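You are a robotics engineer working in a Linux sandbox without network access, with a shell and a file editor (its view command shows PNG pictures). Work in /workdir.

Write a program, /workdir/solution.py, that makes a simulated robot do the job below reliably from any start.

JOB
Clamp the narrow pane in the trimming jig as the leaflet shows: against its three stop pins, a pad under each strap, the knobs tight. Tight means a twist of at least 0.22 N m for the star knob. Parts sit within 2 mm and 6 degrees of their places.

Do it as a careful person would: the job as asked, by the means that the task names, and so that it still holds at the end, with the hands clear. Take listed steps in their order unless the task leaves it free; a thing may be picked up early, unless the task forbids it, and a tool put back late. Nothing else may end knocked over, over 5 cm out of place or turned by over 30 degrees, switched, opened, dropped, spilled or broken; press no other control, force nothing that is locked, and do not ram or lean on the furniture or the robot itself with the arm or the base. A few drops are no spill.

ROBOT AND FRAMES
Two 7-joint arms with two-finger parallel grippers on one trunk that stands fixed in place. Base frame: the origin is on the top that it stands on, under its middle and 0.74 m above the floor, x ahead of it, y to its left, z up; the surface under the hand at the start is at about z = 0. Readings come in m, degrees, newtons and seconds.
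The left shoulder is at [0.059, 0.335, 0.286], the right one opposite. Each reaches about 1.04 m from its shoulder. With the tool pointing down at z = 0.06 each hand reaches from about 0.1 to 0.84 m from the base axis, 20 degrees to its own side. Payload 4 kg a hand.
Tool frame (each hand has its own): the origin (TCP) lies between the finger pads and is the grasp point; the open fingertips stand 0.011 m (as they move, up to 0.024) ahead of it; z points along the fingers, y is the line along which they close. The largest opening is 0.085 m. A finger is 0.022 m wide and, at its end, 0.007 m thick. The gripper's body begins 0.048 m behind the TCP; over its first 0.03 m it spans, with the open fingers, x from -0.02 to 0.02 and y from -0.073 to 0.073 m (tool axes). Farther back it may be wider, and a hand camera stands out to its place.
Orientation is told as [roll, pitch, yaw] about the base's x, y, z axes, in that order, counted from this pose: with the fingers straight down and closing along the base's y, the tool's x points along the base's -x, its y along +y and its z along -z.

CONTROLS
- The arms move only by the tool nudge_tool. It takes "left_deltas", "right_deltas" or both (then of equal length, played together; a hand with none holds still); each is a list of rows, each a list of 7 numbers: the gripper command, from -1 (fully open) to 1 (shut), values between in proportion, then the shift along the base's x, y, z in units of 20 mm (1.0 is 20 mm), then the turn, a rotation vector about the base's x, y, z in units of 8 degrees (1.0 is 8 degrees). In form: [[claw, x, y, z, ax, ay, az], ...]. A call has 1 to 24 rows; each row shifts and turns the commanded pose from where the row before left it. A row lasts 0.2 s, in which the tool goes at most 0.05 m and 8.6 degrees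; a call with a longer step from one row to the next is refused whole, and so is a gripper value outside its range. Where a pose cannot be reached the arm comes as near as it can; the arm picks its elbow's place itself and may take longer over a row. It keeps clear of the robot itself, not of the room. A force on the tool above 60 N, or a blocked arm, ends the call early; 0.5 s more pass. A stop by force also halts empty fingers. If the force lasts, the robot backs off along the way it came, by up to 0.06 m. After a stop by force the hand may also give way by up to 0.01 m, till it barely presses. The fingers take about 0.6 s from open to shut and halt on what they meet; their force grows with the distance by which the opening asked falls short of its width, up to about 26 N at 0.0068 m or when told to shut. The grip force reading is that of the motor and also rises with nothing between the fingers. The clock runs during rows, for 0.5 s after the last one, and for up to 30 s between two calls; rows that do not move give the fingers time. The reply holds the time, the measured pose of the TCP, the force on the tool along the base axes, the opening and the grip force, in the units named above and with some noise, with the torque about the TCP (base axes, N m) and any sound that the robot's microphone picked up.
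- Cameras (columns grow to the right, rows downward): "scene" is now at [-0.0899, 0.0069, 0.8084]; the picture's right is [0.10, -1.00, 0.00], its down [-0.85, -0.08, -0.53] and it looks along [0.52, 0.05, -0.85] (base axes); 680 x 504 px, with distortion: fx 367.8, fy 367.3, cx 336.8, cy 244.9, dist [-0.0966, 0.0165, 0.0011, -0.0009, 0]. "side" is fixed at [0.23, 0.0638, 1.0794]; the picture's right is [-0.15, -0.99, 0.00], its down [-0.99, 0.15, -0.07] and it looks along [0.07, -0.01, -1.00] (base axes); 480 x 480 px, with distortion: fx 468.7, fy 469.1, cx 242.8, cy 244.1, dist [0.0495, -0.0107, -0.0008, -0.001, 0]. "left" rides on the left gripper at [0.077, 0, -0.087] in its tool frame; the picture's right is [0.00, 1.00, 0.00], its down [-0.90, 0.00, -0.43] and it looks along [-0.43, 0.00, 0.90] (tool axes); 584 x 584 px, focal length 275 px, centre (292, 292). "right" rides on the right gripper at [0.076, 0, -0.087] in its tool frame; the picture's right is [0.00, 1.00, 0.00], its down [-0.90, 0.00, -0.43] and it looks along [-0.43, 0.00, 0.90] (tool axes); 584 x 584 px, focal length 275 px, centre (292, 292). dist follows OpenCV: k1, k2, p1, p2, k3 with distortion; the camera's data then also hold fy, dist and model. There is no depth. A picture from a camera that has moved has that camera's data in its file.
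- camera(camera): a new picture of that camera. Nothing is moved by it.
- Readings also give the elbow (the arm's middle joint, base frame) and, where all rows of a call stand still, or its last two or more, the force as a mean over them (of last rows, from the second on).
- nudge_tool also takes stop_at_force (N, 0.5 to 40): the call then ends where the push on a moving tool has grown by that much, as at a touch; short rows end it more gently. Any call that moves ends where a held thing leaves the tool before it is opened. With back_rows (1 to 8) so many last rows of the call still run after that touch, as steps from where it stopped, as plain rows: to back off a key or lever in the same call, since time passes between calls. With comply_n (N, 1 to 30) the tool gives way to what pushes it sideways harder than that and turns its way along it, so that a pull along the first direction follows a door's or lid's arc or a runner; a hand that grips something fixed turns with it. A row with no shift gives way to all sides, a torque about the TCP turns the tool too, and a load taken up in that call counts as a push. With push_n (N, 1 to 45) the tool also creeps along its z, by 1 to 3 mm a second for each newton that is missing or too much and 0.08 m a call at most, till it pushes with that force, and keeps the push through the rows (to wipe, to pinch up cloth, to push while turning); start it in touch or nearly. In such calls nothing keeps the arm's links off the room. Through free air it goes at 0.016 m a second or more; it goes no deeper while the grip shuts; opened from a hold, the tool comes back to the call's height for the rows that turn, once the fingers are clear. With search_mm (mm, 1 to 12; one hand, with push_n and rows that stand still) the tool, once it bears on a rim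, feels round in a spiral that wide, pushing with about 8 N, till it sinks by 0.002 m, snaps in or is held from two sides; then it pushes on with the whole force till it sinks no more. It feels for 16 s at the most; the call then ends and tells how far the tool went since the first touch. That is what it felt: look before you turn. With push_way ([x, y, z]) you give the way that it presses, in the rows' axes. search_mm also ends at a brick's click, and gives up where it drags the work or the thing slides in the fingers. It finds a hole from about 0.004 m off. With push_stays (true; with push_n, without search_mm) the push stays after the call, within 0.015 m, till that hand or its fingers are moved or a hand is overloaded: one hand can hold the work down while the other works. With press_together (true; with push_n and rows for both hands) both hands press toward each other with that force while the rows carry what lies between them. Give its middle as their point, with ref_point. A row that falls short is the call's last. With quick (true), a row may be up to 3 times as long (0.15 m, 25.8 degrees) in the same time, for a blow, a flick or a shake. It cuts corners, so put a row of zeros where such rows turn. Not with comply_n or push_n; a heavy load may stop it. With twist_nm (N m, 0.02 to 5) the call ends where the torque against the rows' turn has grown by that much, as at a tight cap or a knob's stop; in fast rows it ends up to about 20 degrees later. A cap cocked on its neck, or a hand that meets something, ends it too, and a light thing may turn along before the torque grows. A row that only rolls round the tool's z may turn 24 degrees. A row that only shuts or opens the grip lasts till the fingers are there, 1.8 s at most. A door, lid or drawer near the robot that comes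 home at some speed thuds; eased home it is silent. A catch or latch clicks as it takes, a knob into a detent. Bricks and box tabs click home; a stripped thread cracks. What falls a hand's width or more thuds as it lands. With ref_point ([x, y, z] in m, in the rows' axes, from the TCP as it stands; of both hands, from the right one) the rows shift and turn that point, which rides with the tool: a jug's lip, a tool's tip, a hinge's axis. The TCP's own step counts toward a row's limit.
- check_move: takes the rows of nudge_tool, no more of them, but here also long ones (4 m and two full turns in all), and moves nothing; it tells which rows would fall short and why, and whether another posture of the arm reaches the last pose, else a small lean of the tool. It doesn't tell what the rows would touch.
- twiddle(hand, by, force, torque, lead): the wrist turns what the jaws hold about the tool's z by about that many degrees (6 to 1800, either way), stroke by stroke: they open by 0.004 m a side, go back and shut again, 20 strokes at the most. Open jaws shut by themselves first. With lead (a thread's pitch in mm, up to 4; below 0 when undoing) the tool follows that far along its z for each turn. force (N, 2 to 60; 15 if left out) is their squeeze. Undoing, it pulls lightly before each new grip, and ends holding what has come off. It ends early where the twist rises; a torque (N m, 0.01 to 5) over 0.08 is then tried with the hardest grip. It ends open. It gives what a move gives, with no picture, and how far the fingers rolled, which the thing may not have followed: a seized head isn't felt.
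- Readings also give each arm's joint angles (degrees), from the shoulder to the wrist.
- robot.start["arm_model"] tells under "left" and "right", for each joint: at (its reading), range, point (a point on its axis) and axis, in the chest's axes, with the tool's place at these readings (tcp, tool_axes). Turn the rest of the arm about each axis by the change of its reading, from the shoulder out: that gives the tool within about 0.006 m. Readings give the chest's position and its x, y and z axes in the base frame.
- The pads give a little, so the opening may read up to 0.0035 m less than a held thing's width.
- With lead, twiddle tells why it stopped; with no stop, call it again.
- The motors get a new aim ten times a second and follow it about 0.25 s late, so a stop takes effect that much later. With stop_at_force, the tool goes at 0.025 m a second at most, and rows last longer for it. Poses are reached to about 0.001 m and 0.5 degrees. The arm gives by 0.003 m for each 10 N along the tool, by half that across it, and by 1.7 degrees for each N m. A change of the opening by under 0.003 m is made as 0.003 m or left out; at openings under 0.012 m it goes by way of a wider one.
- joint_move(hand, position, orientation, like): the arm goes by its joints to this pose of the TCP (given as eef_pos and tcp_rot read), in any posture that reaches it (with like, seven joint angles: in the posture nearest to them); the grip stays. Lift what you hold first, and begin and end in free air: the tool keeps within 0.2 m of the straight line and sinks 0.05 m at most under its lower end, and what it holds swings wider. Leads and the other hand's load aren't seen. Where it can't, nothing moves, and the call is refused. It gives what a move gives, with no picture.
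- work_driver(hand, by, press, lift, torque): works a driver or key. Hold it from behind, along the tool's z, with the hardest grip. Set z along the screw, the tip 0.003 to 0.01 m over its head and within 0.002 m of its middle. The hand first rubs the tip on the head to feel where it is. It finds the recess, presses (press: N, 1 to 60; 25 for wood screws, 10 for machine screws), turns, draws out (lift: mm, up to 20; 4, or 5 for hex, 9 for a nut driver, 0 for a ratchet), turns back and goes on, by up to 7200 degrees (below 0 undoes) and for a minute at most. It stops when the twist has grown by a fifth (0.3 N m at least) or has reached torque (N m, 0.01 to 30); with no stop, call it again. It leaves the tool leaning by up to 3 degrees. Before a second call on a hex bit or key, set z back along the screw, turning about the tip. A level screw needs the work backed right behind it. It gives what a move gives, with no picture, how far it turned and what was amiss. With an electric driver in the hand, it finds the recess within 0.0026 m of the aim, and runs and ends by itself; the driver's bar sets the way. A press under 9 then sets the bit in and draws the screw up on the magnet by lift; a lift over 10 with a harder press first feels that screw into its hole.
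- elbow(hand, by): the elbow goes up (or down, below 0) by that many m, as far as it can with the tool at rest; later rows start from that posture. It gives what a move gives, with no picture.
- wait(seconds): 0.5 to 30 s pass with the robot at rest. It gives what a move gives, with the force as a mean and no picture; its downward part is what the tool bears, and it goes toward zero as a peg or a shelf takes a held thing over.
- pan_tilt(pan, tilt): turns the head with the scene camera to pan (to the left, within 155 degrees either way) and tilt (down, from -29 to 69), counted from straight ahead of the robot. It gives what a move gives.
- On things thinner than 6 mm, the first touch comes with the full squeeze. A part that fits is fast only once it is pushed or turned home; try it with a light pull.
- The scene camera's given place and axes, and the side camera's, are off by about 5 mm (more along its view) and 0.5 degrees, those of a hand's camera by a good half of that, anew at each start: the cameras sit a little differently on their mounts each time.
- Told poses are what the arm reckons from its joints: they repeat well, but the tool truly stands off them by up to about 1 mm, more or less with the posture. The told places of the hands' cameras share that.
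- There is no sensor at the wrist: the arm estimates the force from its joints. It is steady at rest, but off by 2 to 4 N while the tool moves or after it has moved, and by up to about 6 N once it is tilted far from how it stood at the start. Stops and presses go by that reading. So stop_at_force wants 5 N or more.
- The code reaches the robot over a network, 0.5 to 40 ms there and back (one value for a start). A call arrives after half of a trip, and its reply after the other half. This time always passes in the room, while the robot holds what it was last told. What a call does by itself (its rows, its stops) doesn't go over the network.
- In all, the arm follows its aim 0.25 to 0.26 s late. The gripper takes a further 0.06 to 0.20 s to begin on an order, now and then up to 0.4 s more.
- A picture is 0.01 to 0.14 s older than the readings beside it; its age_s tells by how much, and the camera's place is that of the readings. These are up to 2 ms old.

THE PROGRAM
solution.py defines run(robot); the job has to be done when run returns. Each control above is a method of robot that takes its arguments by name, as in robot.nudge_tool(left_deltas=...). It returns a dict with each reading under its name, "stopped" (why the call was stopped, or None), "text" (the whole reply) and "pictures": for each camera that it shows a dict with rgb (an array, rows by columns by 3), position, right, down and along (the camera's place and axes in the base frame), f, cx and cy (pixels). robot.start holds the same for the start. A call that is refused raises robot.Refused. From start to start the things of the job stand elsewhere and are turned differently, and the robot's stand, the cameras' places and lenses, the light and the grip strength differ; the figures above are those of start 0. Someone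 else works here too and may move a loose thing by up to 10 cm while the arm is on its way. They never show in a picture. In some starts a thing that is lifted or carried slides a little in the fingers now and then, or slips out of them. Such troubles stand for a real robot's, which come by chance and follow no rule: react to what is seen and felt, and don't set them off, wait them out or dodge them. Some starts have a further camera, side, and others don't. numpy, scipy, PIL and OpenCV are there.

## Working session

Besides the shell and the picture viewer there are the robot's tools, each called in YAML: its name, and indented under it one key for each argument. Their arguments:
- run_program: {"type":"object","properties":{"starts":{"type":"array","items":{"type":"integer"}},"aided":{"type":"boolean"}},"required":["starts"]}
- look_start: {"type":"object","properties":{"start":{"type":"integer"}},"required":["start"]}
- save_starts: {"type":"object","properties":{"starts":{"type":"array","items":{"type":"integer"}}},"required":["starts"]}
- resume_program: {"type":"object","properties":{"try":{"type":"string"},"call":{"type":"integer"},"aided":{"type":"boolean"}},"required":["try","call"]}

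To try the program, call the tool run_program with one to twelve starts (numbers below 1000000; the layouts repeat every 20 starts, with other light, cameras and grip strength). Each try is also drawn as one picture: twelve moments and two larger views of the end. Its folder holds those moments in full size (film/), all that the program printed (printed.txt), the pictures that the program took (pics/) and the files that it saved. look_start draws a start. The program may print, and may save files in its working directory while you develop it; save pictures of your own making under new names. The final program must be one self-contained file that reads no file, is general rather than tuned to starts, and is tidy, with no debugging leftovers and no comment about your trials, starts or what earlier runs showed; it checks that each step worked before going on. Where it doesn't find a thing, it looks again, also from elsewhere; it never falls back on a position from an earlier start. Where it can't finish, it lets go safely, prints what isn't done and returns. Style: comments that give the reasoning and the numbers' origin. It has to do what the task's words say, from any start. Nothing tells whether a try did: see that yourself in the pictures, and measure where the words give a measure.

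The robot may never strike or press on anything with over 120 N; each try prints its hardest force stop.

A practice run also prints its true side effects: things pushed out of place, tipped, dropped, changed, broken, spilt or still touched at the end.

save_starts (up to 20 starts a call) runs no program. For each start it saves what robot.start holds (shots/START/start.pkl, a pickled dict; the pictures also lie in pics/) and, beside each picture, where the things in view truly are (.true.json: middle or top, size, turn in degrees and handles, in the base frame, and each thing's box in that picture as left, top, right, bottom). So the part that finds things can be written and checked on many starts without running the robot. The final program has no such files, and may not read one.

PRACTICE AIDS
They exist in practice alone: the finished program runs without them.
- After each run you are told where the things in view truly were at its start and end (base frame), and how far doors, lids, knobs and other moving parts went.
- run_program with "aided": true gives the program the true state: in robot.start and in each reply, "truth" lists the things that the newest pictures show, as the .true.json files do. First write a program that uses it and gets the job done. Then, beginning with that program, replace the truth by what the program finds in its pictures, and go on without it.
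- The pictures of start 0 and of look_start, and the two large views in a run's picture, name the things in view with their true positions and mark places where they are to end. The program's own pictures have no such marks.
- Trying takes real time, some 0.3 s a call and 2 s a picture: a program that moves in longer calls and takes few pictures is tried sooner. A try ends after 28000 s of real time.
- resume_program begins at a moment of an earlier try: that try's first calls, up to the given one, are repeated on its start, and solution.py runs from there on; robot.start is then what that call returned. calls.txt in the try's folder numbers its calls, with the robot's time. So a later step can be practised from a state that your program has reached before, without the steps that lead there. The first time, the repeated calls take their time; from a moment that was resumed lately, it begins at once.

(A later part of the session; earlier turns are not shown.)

```bash
cd /workdir; ls; ls dev runs; wc -l dev/p*.py; cat build.sh; cat dev/p1_geom.py dev/p2_models.py
```

```text
all.txt
build.sh
dev
pics
runs
shots
show.py
solution.py
start0
dev:
base.py
g1.py
g2.py
g3.pkl
g3.py
g4.py
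g5.py
g6.py
ld.py
models0.py
mont.py
p1_geom.py
p2_models.py
p3_view.py
p4_arm.py
p5_hand.py
p6_world.py
p7_job.py
p8_dev.py
t1.py
t_detect.py
zoom.py

runs:
002_start0
003_start0
004_start0
  199 dev/p1_geom.py
  200 dev/p2_models.py
  384 dev/p3_view.py
   78 dev/p4_arm.py
  101 dev/p5_hand.py
  253 dev/p6_world.py
  193 dev/p7_job.py
   25 dev/p8_dev.py
 1433 total
cd /workdir; cat dev/p[1-8]_*.py > solution.py; python3 -c "import ast;ast.parse(open('solution.py').read())"
import functools
import itertools

import cv2
import numpy as np
from scipy.spatial import ConvexHull
from scipy.spatial.transform import Rotation

# ----------------------------------------------------------------------------
# Poses.  Lengths are mm and angles degrees everywhere; a pose is a 4x4 matrix.
# ----------------------------------------------------------------------------
EX, EY, EZ = np.eye(3)


def unit(v):
    v = np.asarray(v, float)
    return v / np.maximum(np.linalg.norm(v, axis=-1, keepdims=True), 1e-12)


def wrap(angle, period=360.0):
    return (angle + period / 2) % period - period / 2


def pose(place=(0, 0, 0), turn=(0, 0, 0)):
    """The pose at a place, turned by a rotation vector."""
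    T = np.eye(4)
    T[:3, :3] = cv2.Rodrigues(np.radians(np.array(turn, float)))[0]
    T[:3, 3] = place
    return T


def flat(x, y, z=0.0, yaw=0.0):
    return pose((x, y, z), (0, 0, yaw))


def raised(T, dz):
    return flat(0, 0, dz) @ T


def inv(T):
    out = np.eye(4)
    out[:3, :3] = T[:3, :3].T
    out[:3, 3] = -T[:3, :3].T @ T[:3, 3]
    return out


def apply(T, points):
    return np.asarray(points, float) @ T[:3, :3].T + T[:3, 3]


def turn_of(R):
    return np.degrees(Rotation.from_matrix(R[:3, :3]).as_rotvec())


def heading(v):
    return np.degrees(np.arctan2(v[1], v[0]))


def angle_between(a, b):
    return np.degrees(np.arccos(np.clip(unit(a) @ unit(b), -1, 1)))


def norm(v):
    return float(np.linalg.norm(v))


# ----------------------------------------------------------------------------
# Shapes: convex solids (for hiding and for clearance) and the edges they show.
# ----------------------------------------------------------------------------
def corners(xs, ys, zs):
    return np.array(list(itertools.product(xs, ys, zs)), float)


def ring(radius, z, centre=(0, 0), count=24):
    a = np.arange(count) * 2 * np.pi / count
    return np.c_[centre[0] + radius * np.cos(a), centre[1] + radius * np.sin(a), np.full(count, float(z))]


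class Solid:
    """A convex body: its corners, the planes that bound it, and a wire of points on its skin."""

    def __init__(self, points, spacing=4.0):
        self.points = np.asarray(points, float)
        hull = ConvexHull(self.points)
        self.planes = hull.equations[np.unique(hull.equations.round(3) + 0.0, axis=0, return_index=True)[1]]
        pairs = {tuple(sorted(pair)) for face in hull.simplices for pair in itertools.combinations(face, 2)}
        wire = np.vstack([np.linspace(a, b, int(norm(b - a) / spacing) + 2) for a, b in self.points[list(pairs)]])
        self.wire = np.vstack([self.points, wire[np.unique((wire / spacing).round(), axis=0, return_index=True)[1]]])
        self.low, self.high = self.points.min(0), self.points.max(0)

    def moved(self, T):
        out = object.__new__(Solid)
        out.points, out.wire = apply(T, self.points), apply(T, self.wire)
        out.low, out.high = out.points.min(0), out.points.max(0)
        normals = self.planes[:, :3] @ T[:3, :3].T
        out.planes = np.c_[normals, self.planes[:, 3] - normals @ T[:3, 3]]
        return out

    def gap(self, points):
        """How far points are outside (a lower bound; below 0 inside)."""
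        return (points @ self.planes[:, :3].T + self.planes[:, 3]).max(-1)

    def hides(self, points, eye, grow=0.0):
        """Which sight lines from the points to the eye pass through the body."""
        start = points @ self.planes[:, :3].T + self.planes[:, 3] - grow
        slope = self.planes[:, :3] @ eye + self.planes[:, 3] - grow - start
        cross = -start / np.where(np.abs(slope) < 1e-9, 1e-9, slope)
        enter = np.where(slope < -1e-9, cross, 0).max(1, initial=0)
        leave = np.where(slope >= -1e-9, cross, 1).min(1, initial=1)
        return enter < leave


def clearance(solids, others, enough):
    """The least gap between two sets of solids, counted up to enough."""
    least = enough
    for a, b in itertools.product(solids, others):
        if max((a.low - b.high).max(), (b.low - a.high).max()) < least:
            least = min(least, a.gap(b.wire).min(), b.gap(a.wire).min())
    return least


def rod(a, b, radius):
    """An eight-sided prism round the capsule from a to b."""
    way = unit(np.subtract(b, a))
    side = unit(np.cross(way, EX if abs(way[0]) < 0.9 else EY))
    rim = ring(radius * 1.05, 0, count=8) @ np.array([side, np.cross(way, side), way])
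    return Solid(np.vstack([a + rim - 0.4 * radius * way, b + rim + 0.4 * radius * way,
                            a - radius * way, b + radius * way]), 25.0)


class Shape:
    """Solids and sample points on edges.  An edge has a way (its tangent) and the
    normals of its two faces; the outline of a cylinder is kept as axis and radius."""

    def __init__(self, spacing=2.0):
        self.spacing = spacing
        self.solids = []
        self.rows = np.zeros((0, 15))

    def add(self, points, ways, face_a, face_b, weight, radius=0.0, outline=False):
        rows = np.zeros((len(points), 15))
        rows[:, 0:3], rows[:, 3:6], rows[:, 6:9], rows[:, 9:12] = points, unit(ways), face_a, face_b
        rows[:, 12:] = weight, radius, outline
        self.rows = np.vstack([self.rows, rows])

    def _along(self, a, b):
        a, b = np.asarray(a, float), np.asarray(b, float)
        count = max(1, int(norm(b - a) / self.spacing + 0.27))
        return a + np.outer((np.arange(count) + 1.0) / (count + 1), b - a), b - a

    def line(self, a, b, face_a=EZ, face_b=EZ, weight=1.0):
        self.add(*self._along(a, b), face_a, face_b, weight)

    def loop(self, points, side=None, weight=1.0, face=EZ):
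        """A level, anticlockwise polygon; side +1 if its walls face out, -1 if in."""
        for a, b in zip(points, np.roll(points, -1, 0)):
            self.line(a, b, face, face if side is None else side * unit(np.cross(b - a, EZ)), weight)

    def circle(self, radius, z, centre=(0, 0), face=EZ, wall=False, weight=1.0, count=24, outline=False):
        out = ring(1, 0, count=count)
        self.add(ring(radius, z, centre, count), np.cross(EZ, out), face, out if wall else face, weight, 0, outline)

    def flank(self, radius, z0, z1, centre=(0, 0), weight=1.0):
        for side in (-1, 1):
            self.add(*self._along((*centre, z0), (*centre, z1)), EZ, EZ, weight, side * radius)

    def body(self, points, weight=1.0, foot=0.3):
        """A polyhedron with all its edges.  Those at its foot count less, since the
        shadow that gathers there blurs them."""
        solid = Solid(points, 2 * self.spacing)
        self.solids.append(solid)
        on = np.abs(solid.points @ solid.planes[:, :3].T + solid.planes[:, 3]) < 0.02
        low = solid.points[:, 2] < solid.points[:, 2].min() + 0.02
        for i, j in itertools.combinations(range(len(on)), 2):
            faces = solid.planes[on[i] & on[j], :3]
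            if len(faces) == 2 and weight:
                self.line(solid.points[i], solid.points[j], *faces, weight * (foot if low[i] and low[j] else 1))

    def fill(self, *points):
        self.solids.append(Solid(np.vstack(points)))

    def placed(self, T):
        return [solid.moved(T) for solid in self.solids]

    def edges(self, eye):
        """Edge points and ways as seen from an eye (shape's frame), and which face it."""
        points, ways, radius = self.rows[:, :3], self.rows[:, 3:6], self.rows[:, 13:14]
        sight = eye - points
        across = sight - ways * (sight * ways).sum(1, keepdims=True)
        cos = np.minimum(np.abs(radius) / np.maximum(np.linalg.norm(across, axis=1, keepdims=True), 1e-6), 1)
        across = unit(across)
        points = points + np.abs(radius) * cos * across + radius * np.sqrt(1 - cos ** 2) * np.cross(ways, across)
        a, b = ((unit(sight) * self.rows[:, k:k + 3]).sum(1) > 0.02 for k in (6, 9))
        return points, ways, np.where(self.rows[:, 14] > 0, a ^ b, a | b) | (radius[:, 0] != 0)


def rectangle(x0, x1, y0, y1, z):
    return np.array([(x0, y0, z), (x1, y0, z), (x1, y1, z), (x0, y1, z)], float)


# ----------------------------------------------------------------------------
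# The kit.  Sizes are those of the jig and its parts, measured on the real things;
# the places are those of the leaflet's view from above.  The jig's frame has its
# origin on the plate under the middle of the clamped pane, x towards the studs.
# ----------------------------------------------------------------------------
PLATE = 20.0                                        # height of the plate over the bench
HOLES = [(0.0, 84.3), (-36.3, 50.0), (-36.3, -50.0)]  # pane's half size + pin's radius + 0.3
STUDS = [(44.0, 45.0), (44.0, -45.0)]
STUD_TOP = 47.0
SHANK = 14.0                                        # length of a pin's shank
GLASS = 7.0                                         # the glass's top over the pane's underside
HEEL = GLASS + 12.0                                 # pad's top, level with the heel blocks' seats
STRAP_TOP = HEEL + 12.0


def jig_shape():
    shape = Shape(4.0)
    shape.body(corners((-75, 95), (-125, 125), (-PLATE, 0)), foot=0.05)
    shape.loop(rectangle(-69.9, -58.1, -34.9, 34.9, 0))  # name plate
    for hole in HOLES:
        shape.circle(5.0, 0, hole, count=16)
        shape.circle(8.4, 0, hole)                       # bush
    for bolt in itertools.product((-61, 81), (-111, 111)):
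        shape.fill(ring(9.5, 0, bolt, 8), ring(9.5, 7, bolt, 8))
    shape.spacing = 2.5
    for stud in STUDS:
        y = stud[1]
        shape.fill(ring(3.8, 0, stud, 12), ring(3.8, STUD_TOP, stud, 12))
        shape.flank(3.7, 0, STUD_TOP, stud)
        shape.fill(corners((66, 88), (y - 17, y + 17), (0, HEEL)))
        for x, out in ((66.1, -EX), (88, EX)):
            shape.line((x, y - 12, HEEL), (x, y + 12, HEEL), out, EZ, 0.5)
            shape.line((x, y - 17, 0), (x, y + 17, 0), out, out, 0.5)
        for side in (-1, 1):                             # cheeks of the heel block
            wall = y + side * 16.9
            shape.fill(corners((66, 88), (wall, wall - side * 4), (0, 26)))
            shape.line((66, wall, 26), (88, wall, 26), side * EY, EZ)
            shape.line((66, wall, 0), (88, wall, 0), side * EY, side * EY, 0.5)
            for x, out in ((66.1, -EX), (88, EX)):
                shape.line((x, wall, 0), (x, wall, 26), out, side * EY)
    return shape


def pin_shape():
    """Origin at the shank's end.  The bare shank mirrors the bench, so it counts less."""
    shape = Shape(1.4)
    shape.fill(ring(9, SHANK, count=16), ring(9, 33, count=16), ring(8, 34, count=16))
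    shape.fill(ring(4.7, 0, count=8), ring(4.7, SHANK, count=8))
    shape.flank(8.8, SHANK, 33)
    shape.circle(8.8, 33.1, wall=True, count=36, outline=True)
    shape.circle(8.8, SHANK + 0.4, face=-EZ, wall=True, count=36)
    shape.flank(4.7, 1, SHANK, weight=0.5)
    shape.circle(4.5, 0.5, face=-EZ, wall=True, weight=0.2)
    return shape


def pane_shape():
    shape = Shape(3.0)
    shape.body(corners((-27, 27), (-75, 75), (0, 10.2)))
    shape.loop(rectangle(-21, 21, -69, 69, 10.2), weight=0.7)
    return shape


def pad_shape():
    shape = Shape(1.5)
    shape.body(corners((-13.95, 13.95), (-19.95, 19.95), (0.1, 11.8)))
    return shape


def strap_shape():
    """Origin under the hole, x towards the heel; the nose tapers from above."""
    shape = Shape(2.0)
    profile = [(-52.9, 0), (39.9, 0), (39.9, 11.9), (-30.4, 11.9), (-52.9, 4.5)]
    shape.body([(x, y, z) for x, z in profile for y in (-10.95, 10.95)])
    shape.circle(4.6, 11.9, count=32)
    shape.circle(4.6, 0, face=-EZ, count=32)
    return shape


def knob_shape():
    """Origin under the hub, a lobe along x."""
    shape = Shape(2.0)
    a = np.arange(72) * np.pi / 36
    radius = 15.9 + 1.65 * np.cos(6 * a) + 0.15 * np.cos(12 * a)
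    star = np.c_[radius * np.cos(a), radius * np.sin(a), 0 * a]
    ways = np.roll(star, -1, 0) - np.roll(star, 1, 0)
    for z, face in ((21.2, EZ), (9.2, -EZ)):
        shape.add(star + z * EZ, ways, face, unit(np.cross(ways, EZ)), 1.0, outline=True)
    shape.circle(4.1, 22.0, count=32)
    shape.circle(4.1, 0.0, face=-EZ)
    shape.circle(8.0, 0.0, face=-EZ, wall=True, weight=0.5)
    for k in range(3):
        bar = [(x * k_, y * m, z) for x, y in ((17.3, 1.5), (12.2, 7)) for k_ in (-1, 1) for m in (-1, 1) for z in (9.2, 21.2)]
        shape.fill(apply(flat(0, 0, 0, 60 * k), bar))
    shape.fill(ring(8, 0, count=12), ring(8, 9, count=12))
    return shape


def block_shape():
    shape = Shape(4.0)
    shape.body(corners((-22, 22), (-75, 75), (0, 20)))
    for y in BLOCK_HOLES:
        shape.circle(5.0, 20, (0, y), count=12)
    return shape


def leaflet_shape():
    """An A3 sheet on an easel, leaning back by 30 degrees; origin at the middle of its foot."""
    shape = Shape(12.0)
    shape.solids.append(Solid([(x, y, z) for x, z in ((0, 0), (193, 0), (160, 265), (153, 265))
                               for y in (-212, 212)], 12.0))
    sheet = np.array([(0, -212, 1), (0, 212, 1), (153, 212, 265), (153, -212, 265)], float)
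    for a, b in zip(sheet, np.roll(sheet, 1, 0)):
        shape.line(a, b, unit((-265, 0, 153)), unit((-265, 0, 153)))
    return shape


BLOCK_HOLES = (-50.0, 0.0, 50.0)
JIG, LEAFLET = jig_shape(), leaflet_shape()


class Rest:
    """A way in which a part can lie.  T takes the part to a frame on the ground under
    its coloured bulk, whose half sizes are half; period is its symmetry about the vertical."""

    def __init__(self, name, turn, middle, half, period):
        self.name, self.half, self.period = name, np.array(half[:2], float), period
        self.height = half[2]
        self.T = flat(0, 0, self.height) @ pose(turn=turn) @ pose(-np.array(middle, float))


class Kind:
    """A kind of part.  tint(a, b, light) picks its pixels from their red-green ratio,
    green-blue ratio and brightness, each as a logarithm relative to the bench's wood,
    which takes out the light and the camera's cast."""

    def __init__(self, name, count, shape, tint, rests):
        self.name, self.count, self.shape, self.tint, self.rests = name, count, shape, tint, rests


PIN = Kind("stop pin", 3, pin_shape(), lambda a, b, light: a > 0.52, [
    Rest("upright", (0, 0, 0), (0, 0, 24), (9, 9, 24), 0),
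    Rest("on its side", (0, 90, 0), (0, 0, 24), (10, 9, 9), 360),
    Rest("upside down", (180, 0, 0), (0, 0, 24), (9, 9, 10), 0)])
PANE = Kind("pane", 1, pane_shape(), lambda a, b, light: (a + b < -0.25) | (light < -0.7), [
    Rest("upright", (0, 0, 0), (0, 0, 7), (27, 75, 7), 180)])
PAD = Kind("pad", 2, pad_shape(), lambda a, b, light: (light > 0.15) & (a + b > -0.36) & (a + b < -0.1), [
    Rest("upright", (0, 0, 0), (0, 0, 11), (14, 20, 11), 180),
    Rest("on its side", (0, 90, 0), (-13, 0, 6), (6, 20, 27), 180),
    Rest("on end", (90, 0, 0), (0, 19, 6), (14, 6, 39), 180)])
STRAP = Kind("strap", 2, strap_shape(), lambda a, b, light: (a + b < -0.27) & (light < 0.27), [
    Rest("upright", (0, 0, 0), (-6.5, 0, 10), (46.5, 11, 10), 360),
    Rest("upside down", (180, 0, 0), (-6.5, 0, 2), (46.5, 11, 10), 360),
    Rest("on its side", (90, 0, 0), (-6.5, 9, 6), (46.5, 6, 20), 360),
    Rest("on its other side", (-90, 0, 0), (-6.5, -9, 6), (46.5, 6, 20), 360)])
KNOB = Kind("star knob", 2, knob_shape(), lambda a, b, light: (a > 0.16) & (a < 0.56) & (b > 0.12), [
    Rest("upright", (0, 0, 0), (0, 0, 18), (14, 14, 18), 60),
    Rest("upside down", (180, 0, 0), (0, 0, 14), (14, 14, 8), 60),
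    Rest("on its side", (90, 0, 0), (0, 0, 15), (15, 6, 15.6), 360)])
BLOCK = Kind("pin block", 1, block_shape(), lambda a, b, light: (light > 0.17) & (a + b < -0.3), [
    Rest("upright", (0, 0, 0), (0, 0, 19), (22, 75, 19), 180)])
KINDS = (BLOCK, PANE, PIN, KNOB, PAD, STRAP)


# ----------------------------------------------------------------------------
# The robot's own body, from its description and from pictures of it.
# ----------------------------------------------------------------------------
OPEN = 85.0


def tip_reach(opening):
    """How far the fingertips stand ahead of the TCP: they swing on 57 mm links."""
    return np.sqrt(57.15 ** 2 - (opening / 2 - 5.1) ** 2) - 32.6


@functools.lru_cache(None)
def finger_solids(opening):
    tip, y = tip_reach(opening), opening / 2
    links = [(11.0, [(y, tip), (y + 7, tip), (y, tip - 38), (y + 7, tip - 38)]),
             (7.5, [(y + 7, tip - 3), (y + 11.5, tip - 9), (y + 15, tip - 40), (y + 7, tip - 40)]),
             (19.5, [(y + 1, tip - 39), (y + 14, tip - 39), (y + 14, tip - 48), (6, -85), (22, -85)]),
             (14.0, [(y + 13, tip - 39), (y + 31, tip - 43), (y + 32, tip - 54), (66, -90), (30, -90)])]
    return [Solid([(k * x, side * y, z) for y, z in outline for k in (-1, 1)])
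            for x, outline in links for side in (-1, 1)]


PALM = Solid(np.vstack([corners((-20, 20), (-30, 30), (-48,)), ring(38, -75, count=12), ring(38, -85, count=12)]), 6.0)
WRIST = [Solid(np.vstack([ring(40, -85, count=12), ring(48, -160, count=12), ring(48, -310, count=12)]), 15.0),
         Solid(corners((35, 96), (-22, 22), (-114, -80)), 10.0),    # hand camera
         Solid(corners((-56, -30), (-24, 24), (-116, -75)), 10.0),  # box opposite it
         Solid(corners((35, 76), (-49, 49), (-168, -124)), 12.0)]   # the wrist's sensor head
TRUNK = [Solid(np.vstack([ring(62, 0, count=12), ring(62, 95, count=12)]), 15.0),
         Solid(corners((-110, 100), (-27, 27), (70, 122)), 15.0),
         rod(np.array([-10.0, 0, 110]), np.array([-150.0, 0, 520]), 30)]


def hand_solids(opening):
    return finger_solids(int(round(opening))) + [PALM] + WRIST
```

```bash
cd /workdir; cat dev/p3_view.py
```

```text
# ----------------------------------------------------------------------------
# Seeing.  Colour says roughly where a part is; its edges then say exactly.
# ----------------------------------------------------------------------------
class View:
    """A picture with the pose of its camera and the solids that stand in its way."""

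    def __init__(self, picture, blockers=()):
        self.rgb = np.asarray(picture["rgb"])[:, :, :3].astype(np.float32)
        self.told = np.eye(4)
        self.told[:3, :3] = Rotation.from_matrix(
            np.array([picture["right"], picture["down"], picture["along"]], float).T).as_matrix()
        self.told[:3, 3] = 1000 * np.array(picture["position"])
        self.frame = self.told
        self.focal = np.array([picture["f"], picture.get("fy", picture["f"])], float)
        self.centre = np.array([picture["cx"], picture["cy"]], float) - 0.5
        self.dist = np.array(picture.get("dist", np.zeros(5)), float)
        self.blockers = list(blockers)
        self.smooth = cv2.GaussianBlur(self.rgb, (0, 0), 0.7)
        self._maps = {}

    @property
    def eye(self):
        return self.frame[:3, 3]

    def pixels(self, local):
        """Pixels of points given in the camera's frame."""
        xy = local[..., :2] / np.maximum(local[..., 2:], 1e-3)
        if self.dist.any():
            k1, k2, p1, p2, k3 = self.dist[:5]
            x, y = np.clip(xy[..., 0], -1.5, 1.5), np.clip(xy[..., 1], -1.5, 1.5)
            r2 = x * x + y * y
            gain = 1 + r2 * (k1 + r2 * (k2 + r2 * k3))
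            xy = np.stack([x * gain + 2 * p1 * x * y + p2 * (r2 + 2 * x * x),
                           y * gain + 2 * p2 * x * y + p1 * (r2 + 2 * y * y)], -1)
        return np.clip(xy * self.focal + self.centre, -9999, 9999)

    def project(self, points):
        return self.pixels(apply(inv(self.frame), points))

    def on_plane(self, uv, z):
        """Where the sight lines of pixels meet the level plane at height z."""
        lens = np.array([[self.focal[0], 0, self.centre[0]], [0, self.focal[1], self.centre[1]], [0, 0, 1]])
        xy = cv2.undistortPoints(np.array(uv, float).reshape(-1, 1, 2), lens, self.dist).reshape(-1, 2)
        ways = np.c_[xy, np.ones(len(xy))] @ self.frame[:3, :3].T
        return self.eye + ways * ((z - self.eye[2]) / np.minimum(ways[:, 2], -1e-3))[:, None]

    def inside(self, uv, margin=3):
        return ((uv >= margin) & (uv < np.array(self.rgb.shape[1::-1]) - 1 - margin)).all(-1)

    def sees(self, points, others=()):
        ok = self.inside(self.project(points))
        for solid in self.blockers:
            ok &= ~solid.hides(points, self.eye, 0.3)
        for solid in others:
            ok &= ~solid.hides(points, self.eye, -0.3)
        return ok

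    def colours(self, uv):
        uv = np.asarray(uv, np.float32)
        grid = uv.reshape(len(uv), -1, 2)
        out = cv2.remap(self.smooth, grid[..., 0], grid[..., 1], cv2.INTER_LINEAR, borderMode=cv2.BORDER_REPLICATE)
        return out.reshape(*uv.shape[:-1], 3)

    def covered(self, solids):
        """The pixels that solids cover."""
        mask = np.zeros(self.rgb.shape[:2], np.uint8)
        for solid in solids:
            local = apply(inv(self.frame), solid.wire)
            if (local[:, 2] > 5).sum() > 2:
                cv2.fillConvexPoly(mask, cv2.convexHull(self.pixels(local[local[:, 2] > 5]).round().astype(np.int32)), 1)
        return mask > 0

    def sample(self, image, points, outside):
        """The image's values where points fall."""
        uv = self.project(points)
        ok = self.inside(uv, 0)
        at = np.where(ok[..., None], uv + 0.5, 0).astype(int)
        return np.where(ok, image[at[..., 1], at[..., 0]], outside)

    def tints(self):
        """Each pixel's colour relative to the wood (see Kind), and the wood's pixels."""
        log = np.log(self.smooth + 8)
        a, b, light = log[..., 0] - log[..., 1], log[..., 1] - log[..., 2], log[..., 1]
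        wood = (a > 0.08) & (a < 0.45) & (b > 0.15) & (b < 0.55) & (light > 3.8)
        for width in (0.1, 0.06):
            if wood.sum() > 500:
                a, b = a - np.median(a[wood]), b - np.median(b[wood])
                wood = (np.abs(a) < width) & (np.abs(b) < width)
        # The light falls off across the bench, so brightness is judged against the wood nearby.
        level = np.median(light[wood]) if wood.any() else np.median(light)
        share, total = (cv2.GaussianBlur(cv2.resize(image.astype(np.float32), None, fx=0.25, fy=0.25,
                                                    interpolation=cv2.INTER_AREA), (0, 0), 7)
                        for image in (wood, wood * (light - level)))
        return a, b, light - level - cv2.resize(total / (share + 0.01), light.shape[::-1]), wood

    def edge_maps(self, blur):
        """For twelve directions, how surely (0 to 1) an edge runs across each pixel."""
        if blur not in self._maps:
            image = np.log(cv2.GaussianBlur(self.rgb, (0, 0), 1.0) + DARK)
            gx, gy = (cv2.Sobel(image, cv2.CV_32F, a, b, scale=0.125) for a, b in ((1, 0), (0, 1)))
            xx, xy, yy = (gx * gx).mean(2), (gx * gy).mean(2), (gy * gy).mean(2)
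            maps = []
            for a in np.arange(12) * np.pi / 12:
                c, s = np.float32(np.cos(a)), np.float32(np.sin(a))
                across = c * c * xx + 2 * c * s * xy + s * s * yy
                strength = np.maximum(across - 3 * (xx + yy - across), 0)
                sure = strength / (strength + FAINT ** 2)
                maps.append(cv2.GaussianBlur(sure, (0, 0), blur) if blur else sure)
            self._maps[blur] = np.array(maps, np.float16)
        return self._maps[blur]


DARK = 25.0    # grey levels added before taking ratios, so that grain in the dark isn't an edge
FAINT = 0.025  # relative change per pixel at which an edge is half believed; grain gives about 0.008


class Trace:
    """The visible edge points of a shape in a view, each matched to an edge of the picture."""

    def __init__(self, view, shape, T, others=()):
        self.view, self.shape = view, shape
        eye = apply(inv(T), view.eye)
        points, ways, facing = shape.edges(eye)
        keep = np.flatnonzero(facing)
        for solid in shape.solids:
            keep = keep[~solid.hides(points[keep], eye, -0.3)]
        self.possible = shape.rows[keep, 12].sum()
        self.keep = keep[view.sees(apply(T, points[keep]), others)]
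        self.points, self.ways, self.weight = points[self.keep], ways[self.keep], shape.rows[self.keep, 12]
        self.uv = view.project(apply(T, self.points))
        self.run = unit(view.project(apply(T, self.points + 0.1 * self.ways)) - self.uv)
        self.normal = self.run[:, ::-1] * (1, -1)

    def match(self, reach):
        """Pick the likeliest edge along each normal, within about reach pixels."""
        self.offset, self.trust = np.zeros((2, len(self.keep)))
        if len(self.keep):
            steps = np.arange(-2 * int(2 * reach + 2), 2 * int(2 * reach + 2) + 1) * 0.5
            line = self.uv[:, None] + steps[:, None] * self.normal[:, None]
            profile = sum(self.view.colours(line + k * self.run[:, None]) for k in (-1.2, 0, 1.2)) / 3
            slope = np.sqrt(((profile[:, 2:] - profile[:, :-2]) ** 2).mean(2))
            before, at, after = slope[:, :-2], slope[:, 1:-1], slope[:, 2:]
            strength = at / (profile[:, 2:-2].mean(2) + DARK)
            sure = strength ** 2 / (strength ** 2 + FAINT ** 2) * ((at >= before) & (at > after))
            where = steps[2:-2] + 0.25 * (after - before) / np.maximum(2 * at - before - after, 1e-6) * (sure > 0)
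            best = (sure * strength ** 0.3 * np.exp(-0.5 * (where / reach) ** 2)).argmax(1)
            rows = np.arange(len(best))
            self.offset, self.trust = where[rows, best], sure[rows, best]
        self.found = self.uv + self.offset[:, None] * self.normal
        return self

    def misfit(self, camera_from_shape, points=None):
        local = apply(camera_from_shape, self.points if points is None else points)
        return ((self.view.pixels(local) - self.found) * self.normal).sum(1)

    def agreement(self):
        """The weight of the points that lie on an edge of the picture."""
        return float((self.weight * self.trust * np.exp(-0.5 * (self.offset / 0.8) ** 2)).sum())


def robust_step(misfit, weight, x, spread, scale):
    """Gauss-Newton on misfit(x) (pixels) with Cauchy weights; spread is the prior's width about 0."""
    base = misfit(x)
    jacobian = np.stack([(misfit(x + 1e-3 * e) - base) / 1e-3 for e in np.eye(len(x))], 1)
    prior = np.diag(1 / np.asarray(spread, float) ** 2)
    step = np.zeros(len(x))
    for _ in range(4):
        w = weight / (1 + ((base + jacobian @ step) / scale) ** 2)
        step = -np.linalg.solve(jacobian.T @ (jacobian * w[:, None]) + prior, jacobian.T @ (w * base) + prior @ x)
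    return x + step


LEVEL = (10, 10, 0, 0, 0, 20)  # how a part that lies on a known level may differ from a guess


def fit(views, shape, T, spread=LEVEL, frame=None, others=(), reaches=(3, 2, 1.2, 1)):
    """Move a shape till its edges lie on those of the pictures.  spread is how far it
    may well go along and about the axes of frame (the base's axes at the shape, if left
    out).  Returns the pose and the share of its visible edges that the pictures confirm."""
    frame = pose(T[:3, 3]) if frame is None else frame
    start, x = inv(frame) @ T, np.zeros(6)

    def at(x):
        return frame @ pose(x[:3], x[3:]) @ start

    for reach in reaches:
        traces = [Trace(view, shape, at(x), others).match(reach) for view in views]
        cameras = [inv(view.frame) for view in views]
        x = robust_step(lambda x: np.concatenate([t.misfit(c @ at(x)) for t, c in zip(traces, cameras)]),
                        np.concatenate([t.weight * t.trust for t in traces]), x,
                        np.maximum(spread, 1e-4), reach / 2)
    traces = [Trace(view, shape, at(x), others).match(1) for view in views]
    # A shape that is mostly hidden isn't confirmed by the little that shows.
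    return at(x), min(t.agreement() / max(t.weight.sum(), 0.4 * t.possible, 1) for t in traces)


def best_move(view, shape, T, moves, others=(), blur=1.5):
    """Of many small moves (4x4, in the base frame), the pose whose edges suit the picture best."""
    trace = Trace(view, shape, T, others)
    some = slice(None, None, len(trace.keep) // 120 + 1)
    if len(trace.keep) < 8:
        return T, 0.0
    to_camera = inv(view.frame) @ np.asarray(moves) @ T
    uv, ahead = (view.pixels(np.einsum("mij,nj->mni", to_camera[:, :3, :3], points[some]) + to_camera[:, None, :3, 3])
                 for points in (trace.points, trace.points + 0.1 * trace.ways))
    way = np.round(np.arctan2(uv[..., 0] - ahead[..., 0], ahead[..., 1] - uv[..., 1]) * 12 / np.pi).astype(int) % 12
    ok = view.inside(uv, 0)
    at = np.where(ok[..., None], uv + 0.5, 0).astype(int)
    scores = (view.edge_maps(blur)[way, at[..., 1], at[..., 0]] * ok) @ trace.weight[some] / trace.weight[some].sum()
    return moves[scores.argmax()] @ T, float(scores.max())


def level_moves(centre, xs, ys, yaws):
    """Shifts along the bench, with turns about a centre."""
    x, y, yaw = (v.ravel() for v in np.meshgrid(xs, ys, np.radians(yaws)))
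    moves = np.tile(np.eye(4), (len(x), 1, 1))
    moves[:, 0, 0] = moves[:, 1, 1] = np.cos(yaw)
    moves[:, 1, 0], moves[:, 0, 1] = np.sin(yaw), -np.sin(yaw)
    moves[:, :2, 3] = np.c_[x, y] + centre[:2] - moves[:, :2, :2] @ centre[:2]
    return moves


def spread_of(half, step):
    count = int(np.ceil(half / step))
    return np.linspace(-half, half, 2 * count + 1)


def best_patches(view, mask, places, yaws, inner, outer, apart, least):
    """Ground frames where the inner points fall on the mask (0 to 1) and the outer ones
    on wood, best first and at least apart from each other."""
    if not len(places):
        return []
    a, b, light, _ = view.tints
    bare = (a + b > -0.2) & (a < 0.15) & (light < 0.2)
    beside = np.where(mask > 0, mask, np.where(bare, 0, 0.7))
    scores = []
    for yaw in yaws:
        turn = flat(0, 0, 0, yaw)
        hit, miss = (view.sample(image, places[:, None] + apply(turn, points), 0.4).mean(1)
                     for image, points in ((mask, inner), (beside, outer)))
        scores.append(hit - miss)
    best, yaw = np.max(scores, 0), np.asarray(yaws)[np.argmax(scores, 0)]
    found = []
    while best.max() > least and len(found) < 8:
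        top = best.argmax()
        # Small round things score alike over a few places; the middle of those is meant.
        near = np.linalg.norm(places - places[top], axis=1)
        alike = (near < 0.5 * apart) & (best > best[top] - 0.03)
        found.append((flat(*places[alike].mean(0), yaw[top]), best[top]))
        best[near < apart] = -1
    return found


def patch(half, z, margin):
    """Points within a level rectangle, and round it at a margin."""
    counts = np.clip(np.round(half / 4), 3, 9).astype(int)
    inner = corners(*(np.linspace(-1, 1, n) * max(h - 3, 0.7 * h) for h, n in zip(half, counts)), (z,))
    outer = corners(*(np.linspace(-1, 1, n + 1) * (h + margin) for h, n in zip(half, counts)), (z,))
    return inner, outer[(np.abs(outer[:, :2]) > half + margin - 0.01).any(1)]


def bench_places(step):
    """The part of the bench that the arms can reach."""
    return np.stack(np.meshgrid(np.arange(0.0, 760, step), np.arange(-850.0, 850, step), [0.0]), -1).reshape(-1, 3)


def find_jig(view):
    """The jig is the one large grey patch with wood all round it; its edges tell front from back."""
    a, b, light, wood = view.tints
    mask = np.where(view.covered(view.blockers), 0.4, (a + b < -0.3) & (light < 0.3))
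    places = bench_places(8)
    places = places[view.sample(mask, places, 0) > 0.5]
    best = None, 0.0
    for ground, _ in best_patches(view, mask, places, np.arange(-90, 90, 6), *patch(np.array([85, 125]), PLATE, 14), 100, 0.5)[:2]:
        for yaw in (0, 180):
            T = ground @ flat(0, 0, 0, yaw) @ flat(-10, 0, PLATE)
            T, _ = best_move(view, JIG, T, level_moves(T[:3, 3], spread_of(15, 2.5), spread_of(15, 2.5), spread_of(6, 1.5)))
            best = max(best, fit([view], JIG, T, (10, 10, 5, 0, 0, 10)), key=lambda found: found[1])
    return best[0] if best[1] > 0.4 else None


def find_leaflet(view):
    """The leaflet is the white sheet that rises from the wood behind the work."""
    a, b, light, wood = view.tints
    hidden = view.covered(view.blockers)
    mask = np.where(hidden, 0.4, np.where(wood, 0.0, np.where((light > 0.1) & (a + b < -0.2), 1.0, 0.6)))
    slope = np.array([0.5, 0, 0.866])
    along = np.linspace(-200, 200, 13)
    inner = np.array([y * EY + 10 * slope for y in along] + [y * EY + s * slope for y in (-200, 200) for s in range(30, 200, 25)])
    outer = np.array([y * EY - 14 * EX for y in along] + [y * EY + s * slope for y in (-228, 228) for s in range(10, 130, 20)])
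    places = bench_places(8)
    places = places[(places[:, 0] > 300) & (view.sample(mask, places + 10 * slope, 0) > 0.9)]
    for T, _ in best_patches(view, mask, places, np.arange(-40, 41, 2.5), inner, outer, 400, 0.4)[:1]:
        T, _ = best_move(view, LEAFLET, T, level_moves(T[:3, 3], spread_of(12, 3), spread_of(18, 3), spread_of(3, 1)))
        return fit([view], LEAFLET, T)[0]
    return None


def find_clutter(view, known):
    """Solids round the blue things (tape roll, tape measure) that share the bench."""
    a, b, light, _ = view.tints
    blue = ((b < -0.65) & ~view.covered(view.blockers + known)).astype(np.uint8)
    count, _, stats, centres = cv2.connectedComponentsWithStats(cv2.dilate(blue, np.ones((5, 5), np.uint8)))
    spots = [view.on_plane(centres[k], 25)[0] for k in range(1, count) if stats[k, cv2.CC_STAT_AREA] > 60]
    return [Solid(np.vstack([ring(62, z, spot, 12) for z in (0, 70)]), 10.0) for spot in spots if 250 < spot[0] < 900]


class Thing:
    """A part where it was last seen.  seat is the place in the jig that it fills, if any."""

    def __init__(self, kind, rest, T, quality=0.0, distance=np.inf):
        self.kind, self.rest, self.T, self.quality, self.distance = kind, rest, T, quality, distance
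        self.seat = None
        self.score = 0.0

    @property
    def ground(self):
        return self.T @ inv(self.rest.T)

    @property
    def middle(self):
        return apply(self.ground, (0, 0, self.rest.height))

    @property
    def solids(self):
        return self.kind.shape.placed(self.T)


def settle_on_edges(view, kind, rest, middle, yaws, others, floor, leeway):
    """Fit a part, lying in one way, whose coloured bulk is seen towards the point middle."""
    sight = middle - view.eye
    middle = view.eye + sight * (floor + rest.height - view.eye[2]) / sight[2]
    step = max(0.8, 1.2 * norm(sight) / view.focal[0])
    turns = spread_of(9 if len(yaws) < 3 else 180 / len(yaws), np.degrees(step / rest.half.max())) if rest.period else [0]
    moves = level_moves(middle, spread_of(leeway, step), spread_of(leeway, step), turns)
    tries = sorted((best_move(view, kind.shape, flat(*middle[:2], floor, yaw) @ rest.T, moves, others, 1.0) for yaw in yaws),
                   key=lambda found: -found[1])
    spread = (10, 10, 0, 0, 0, 20 if rest.period else 0)
    fits = [fit([view], kind.shape, T, spread, pose(middle), others, (2, 1.2, 1)) for T, _ in tries[:2]]
    return Thing(kind, rest, *max(fits, key=lambda found: found[1]), norm(sight))


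def find_parts(view, kind, known, floors):
    """The parts of a kind that a picture shows.  known are the solids of all else, and
    floors(point) gives the heights on which a part may stand there."""
    a, b, light, wood = view.tints
    seen = kind.tint(a, b, light)
    taken = view.covered(view.blockers + known)
    mask = np.where(taken, 0.4, seen).astype(np.float32)
    bench = np.zeros(wood.shape, np.uint8)
    solid_wood = cv2.findNonZero(cv2.erode(wood.astype(np.uint8), np.ones((7, 7), np.uint8)))
    if solid_wood is not None:
        cv2.fillConvexPoly(bench, cv2.convexHull(solid_wood), 1)
    mask *= bench
    upright = kind.rests[0]
    places = bench_places(3 if upright.half.max() < 30 else 5)
    near = cv2.dilate((seen & ~taken).astype(np.uint8), np.ones((5, 5), np.uint8)) & bench
    places = places[view.sample(near, places + upright.height * EZ, 0) > 0]
    places = places[np.linalg.norm((places - view.eye)[:, :2], axis=1) < 1.25 * view.eye[2]]
    yaws = np.arange(0, 180, 7.5 if upright.half.max() > 30 else 15) if upright.period >= 180 else [0]
    things = []
    for ground, score in best_patches(view, mask, places, yaws, *patch(upright.half, upright.height, 8),
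                                      1.6 * upright.half.min(), 0.45):
        middle, yaw = apply(ground, upright.height * EZ), heading(ground[:, 0])
        if any(thing.solids[0].gap(middle) < 4 for thing in things):
            continue
        options = []
        for rest in kind.rests:
            if upright.period >= 180:
                starts = yaw + np.arange(0, rest.period, 180)
            else:
                starts = np.arange(0, max(rest.period, 1), 20)
            for floor in floors(kind, rest, middle):
                options.append(settle_on_edges(view, kind, rest, middle, starts, known, floor, 5))
            # Parts mostly lie upright; other ways are tried only where that fits poorly.
            if options[0].quality > 0.8:
                break
        best = max(options, key=lambda thing: thing.quality + 0.06 * (thing.rest is upright))
        best.score = score
        things.append(best)
    return things
```

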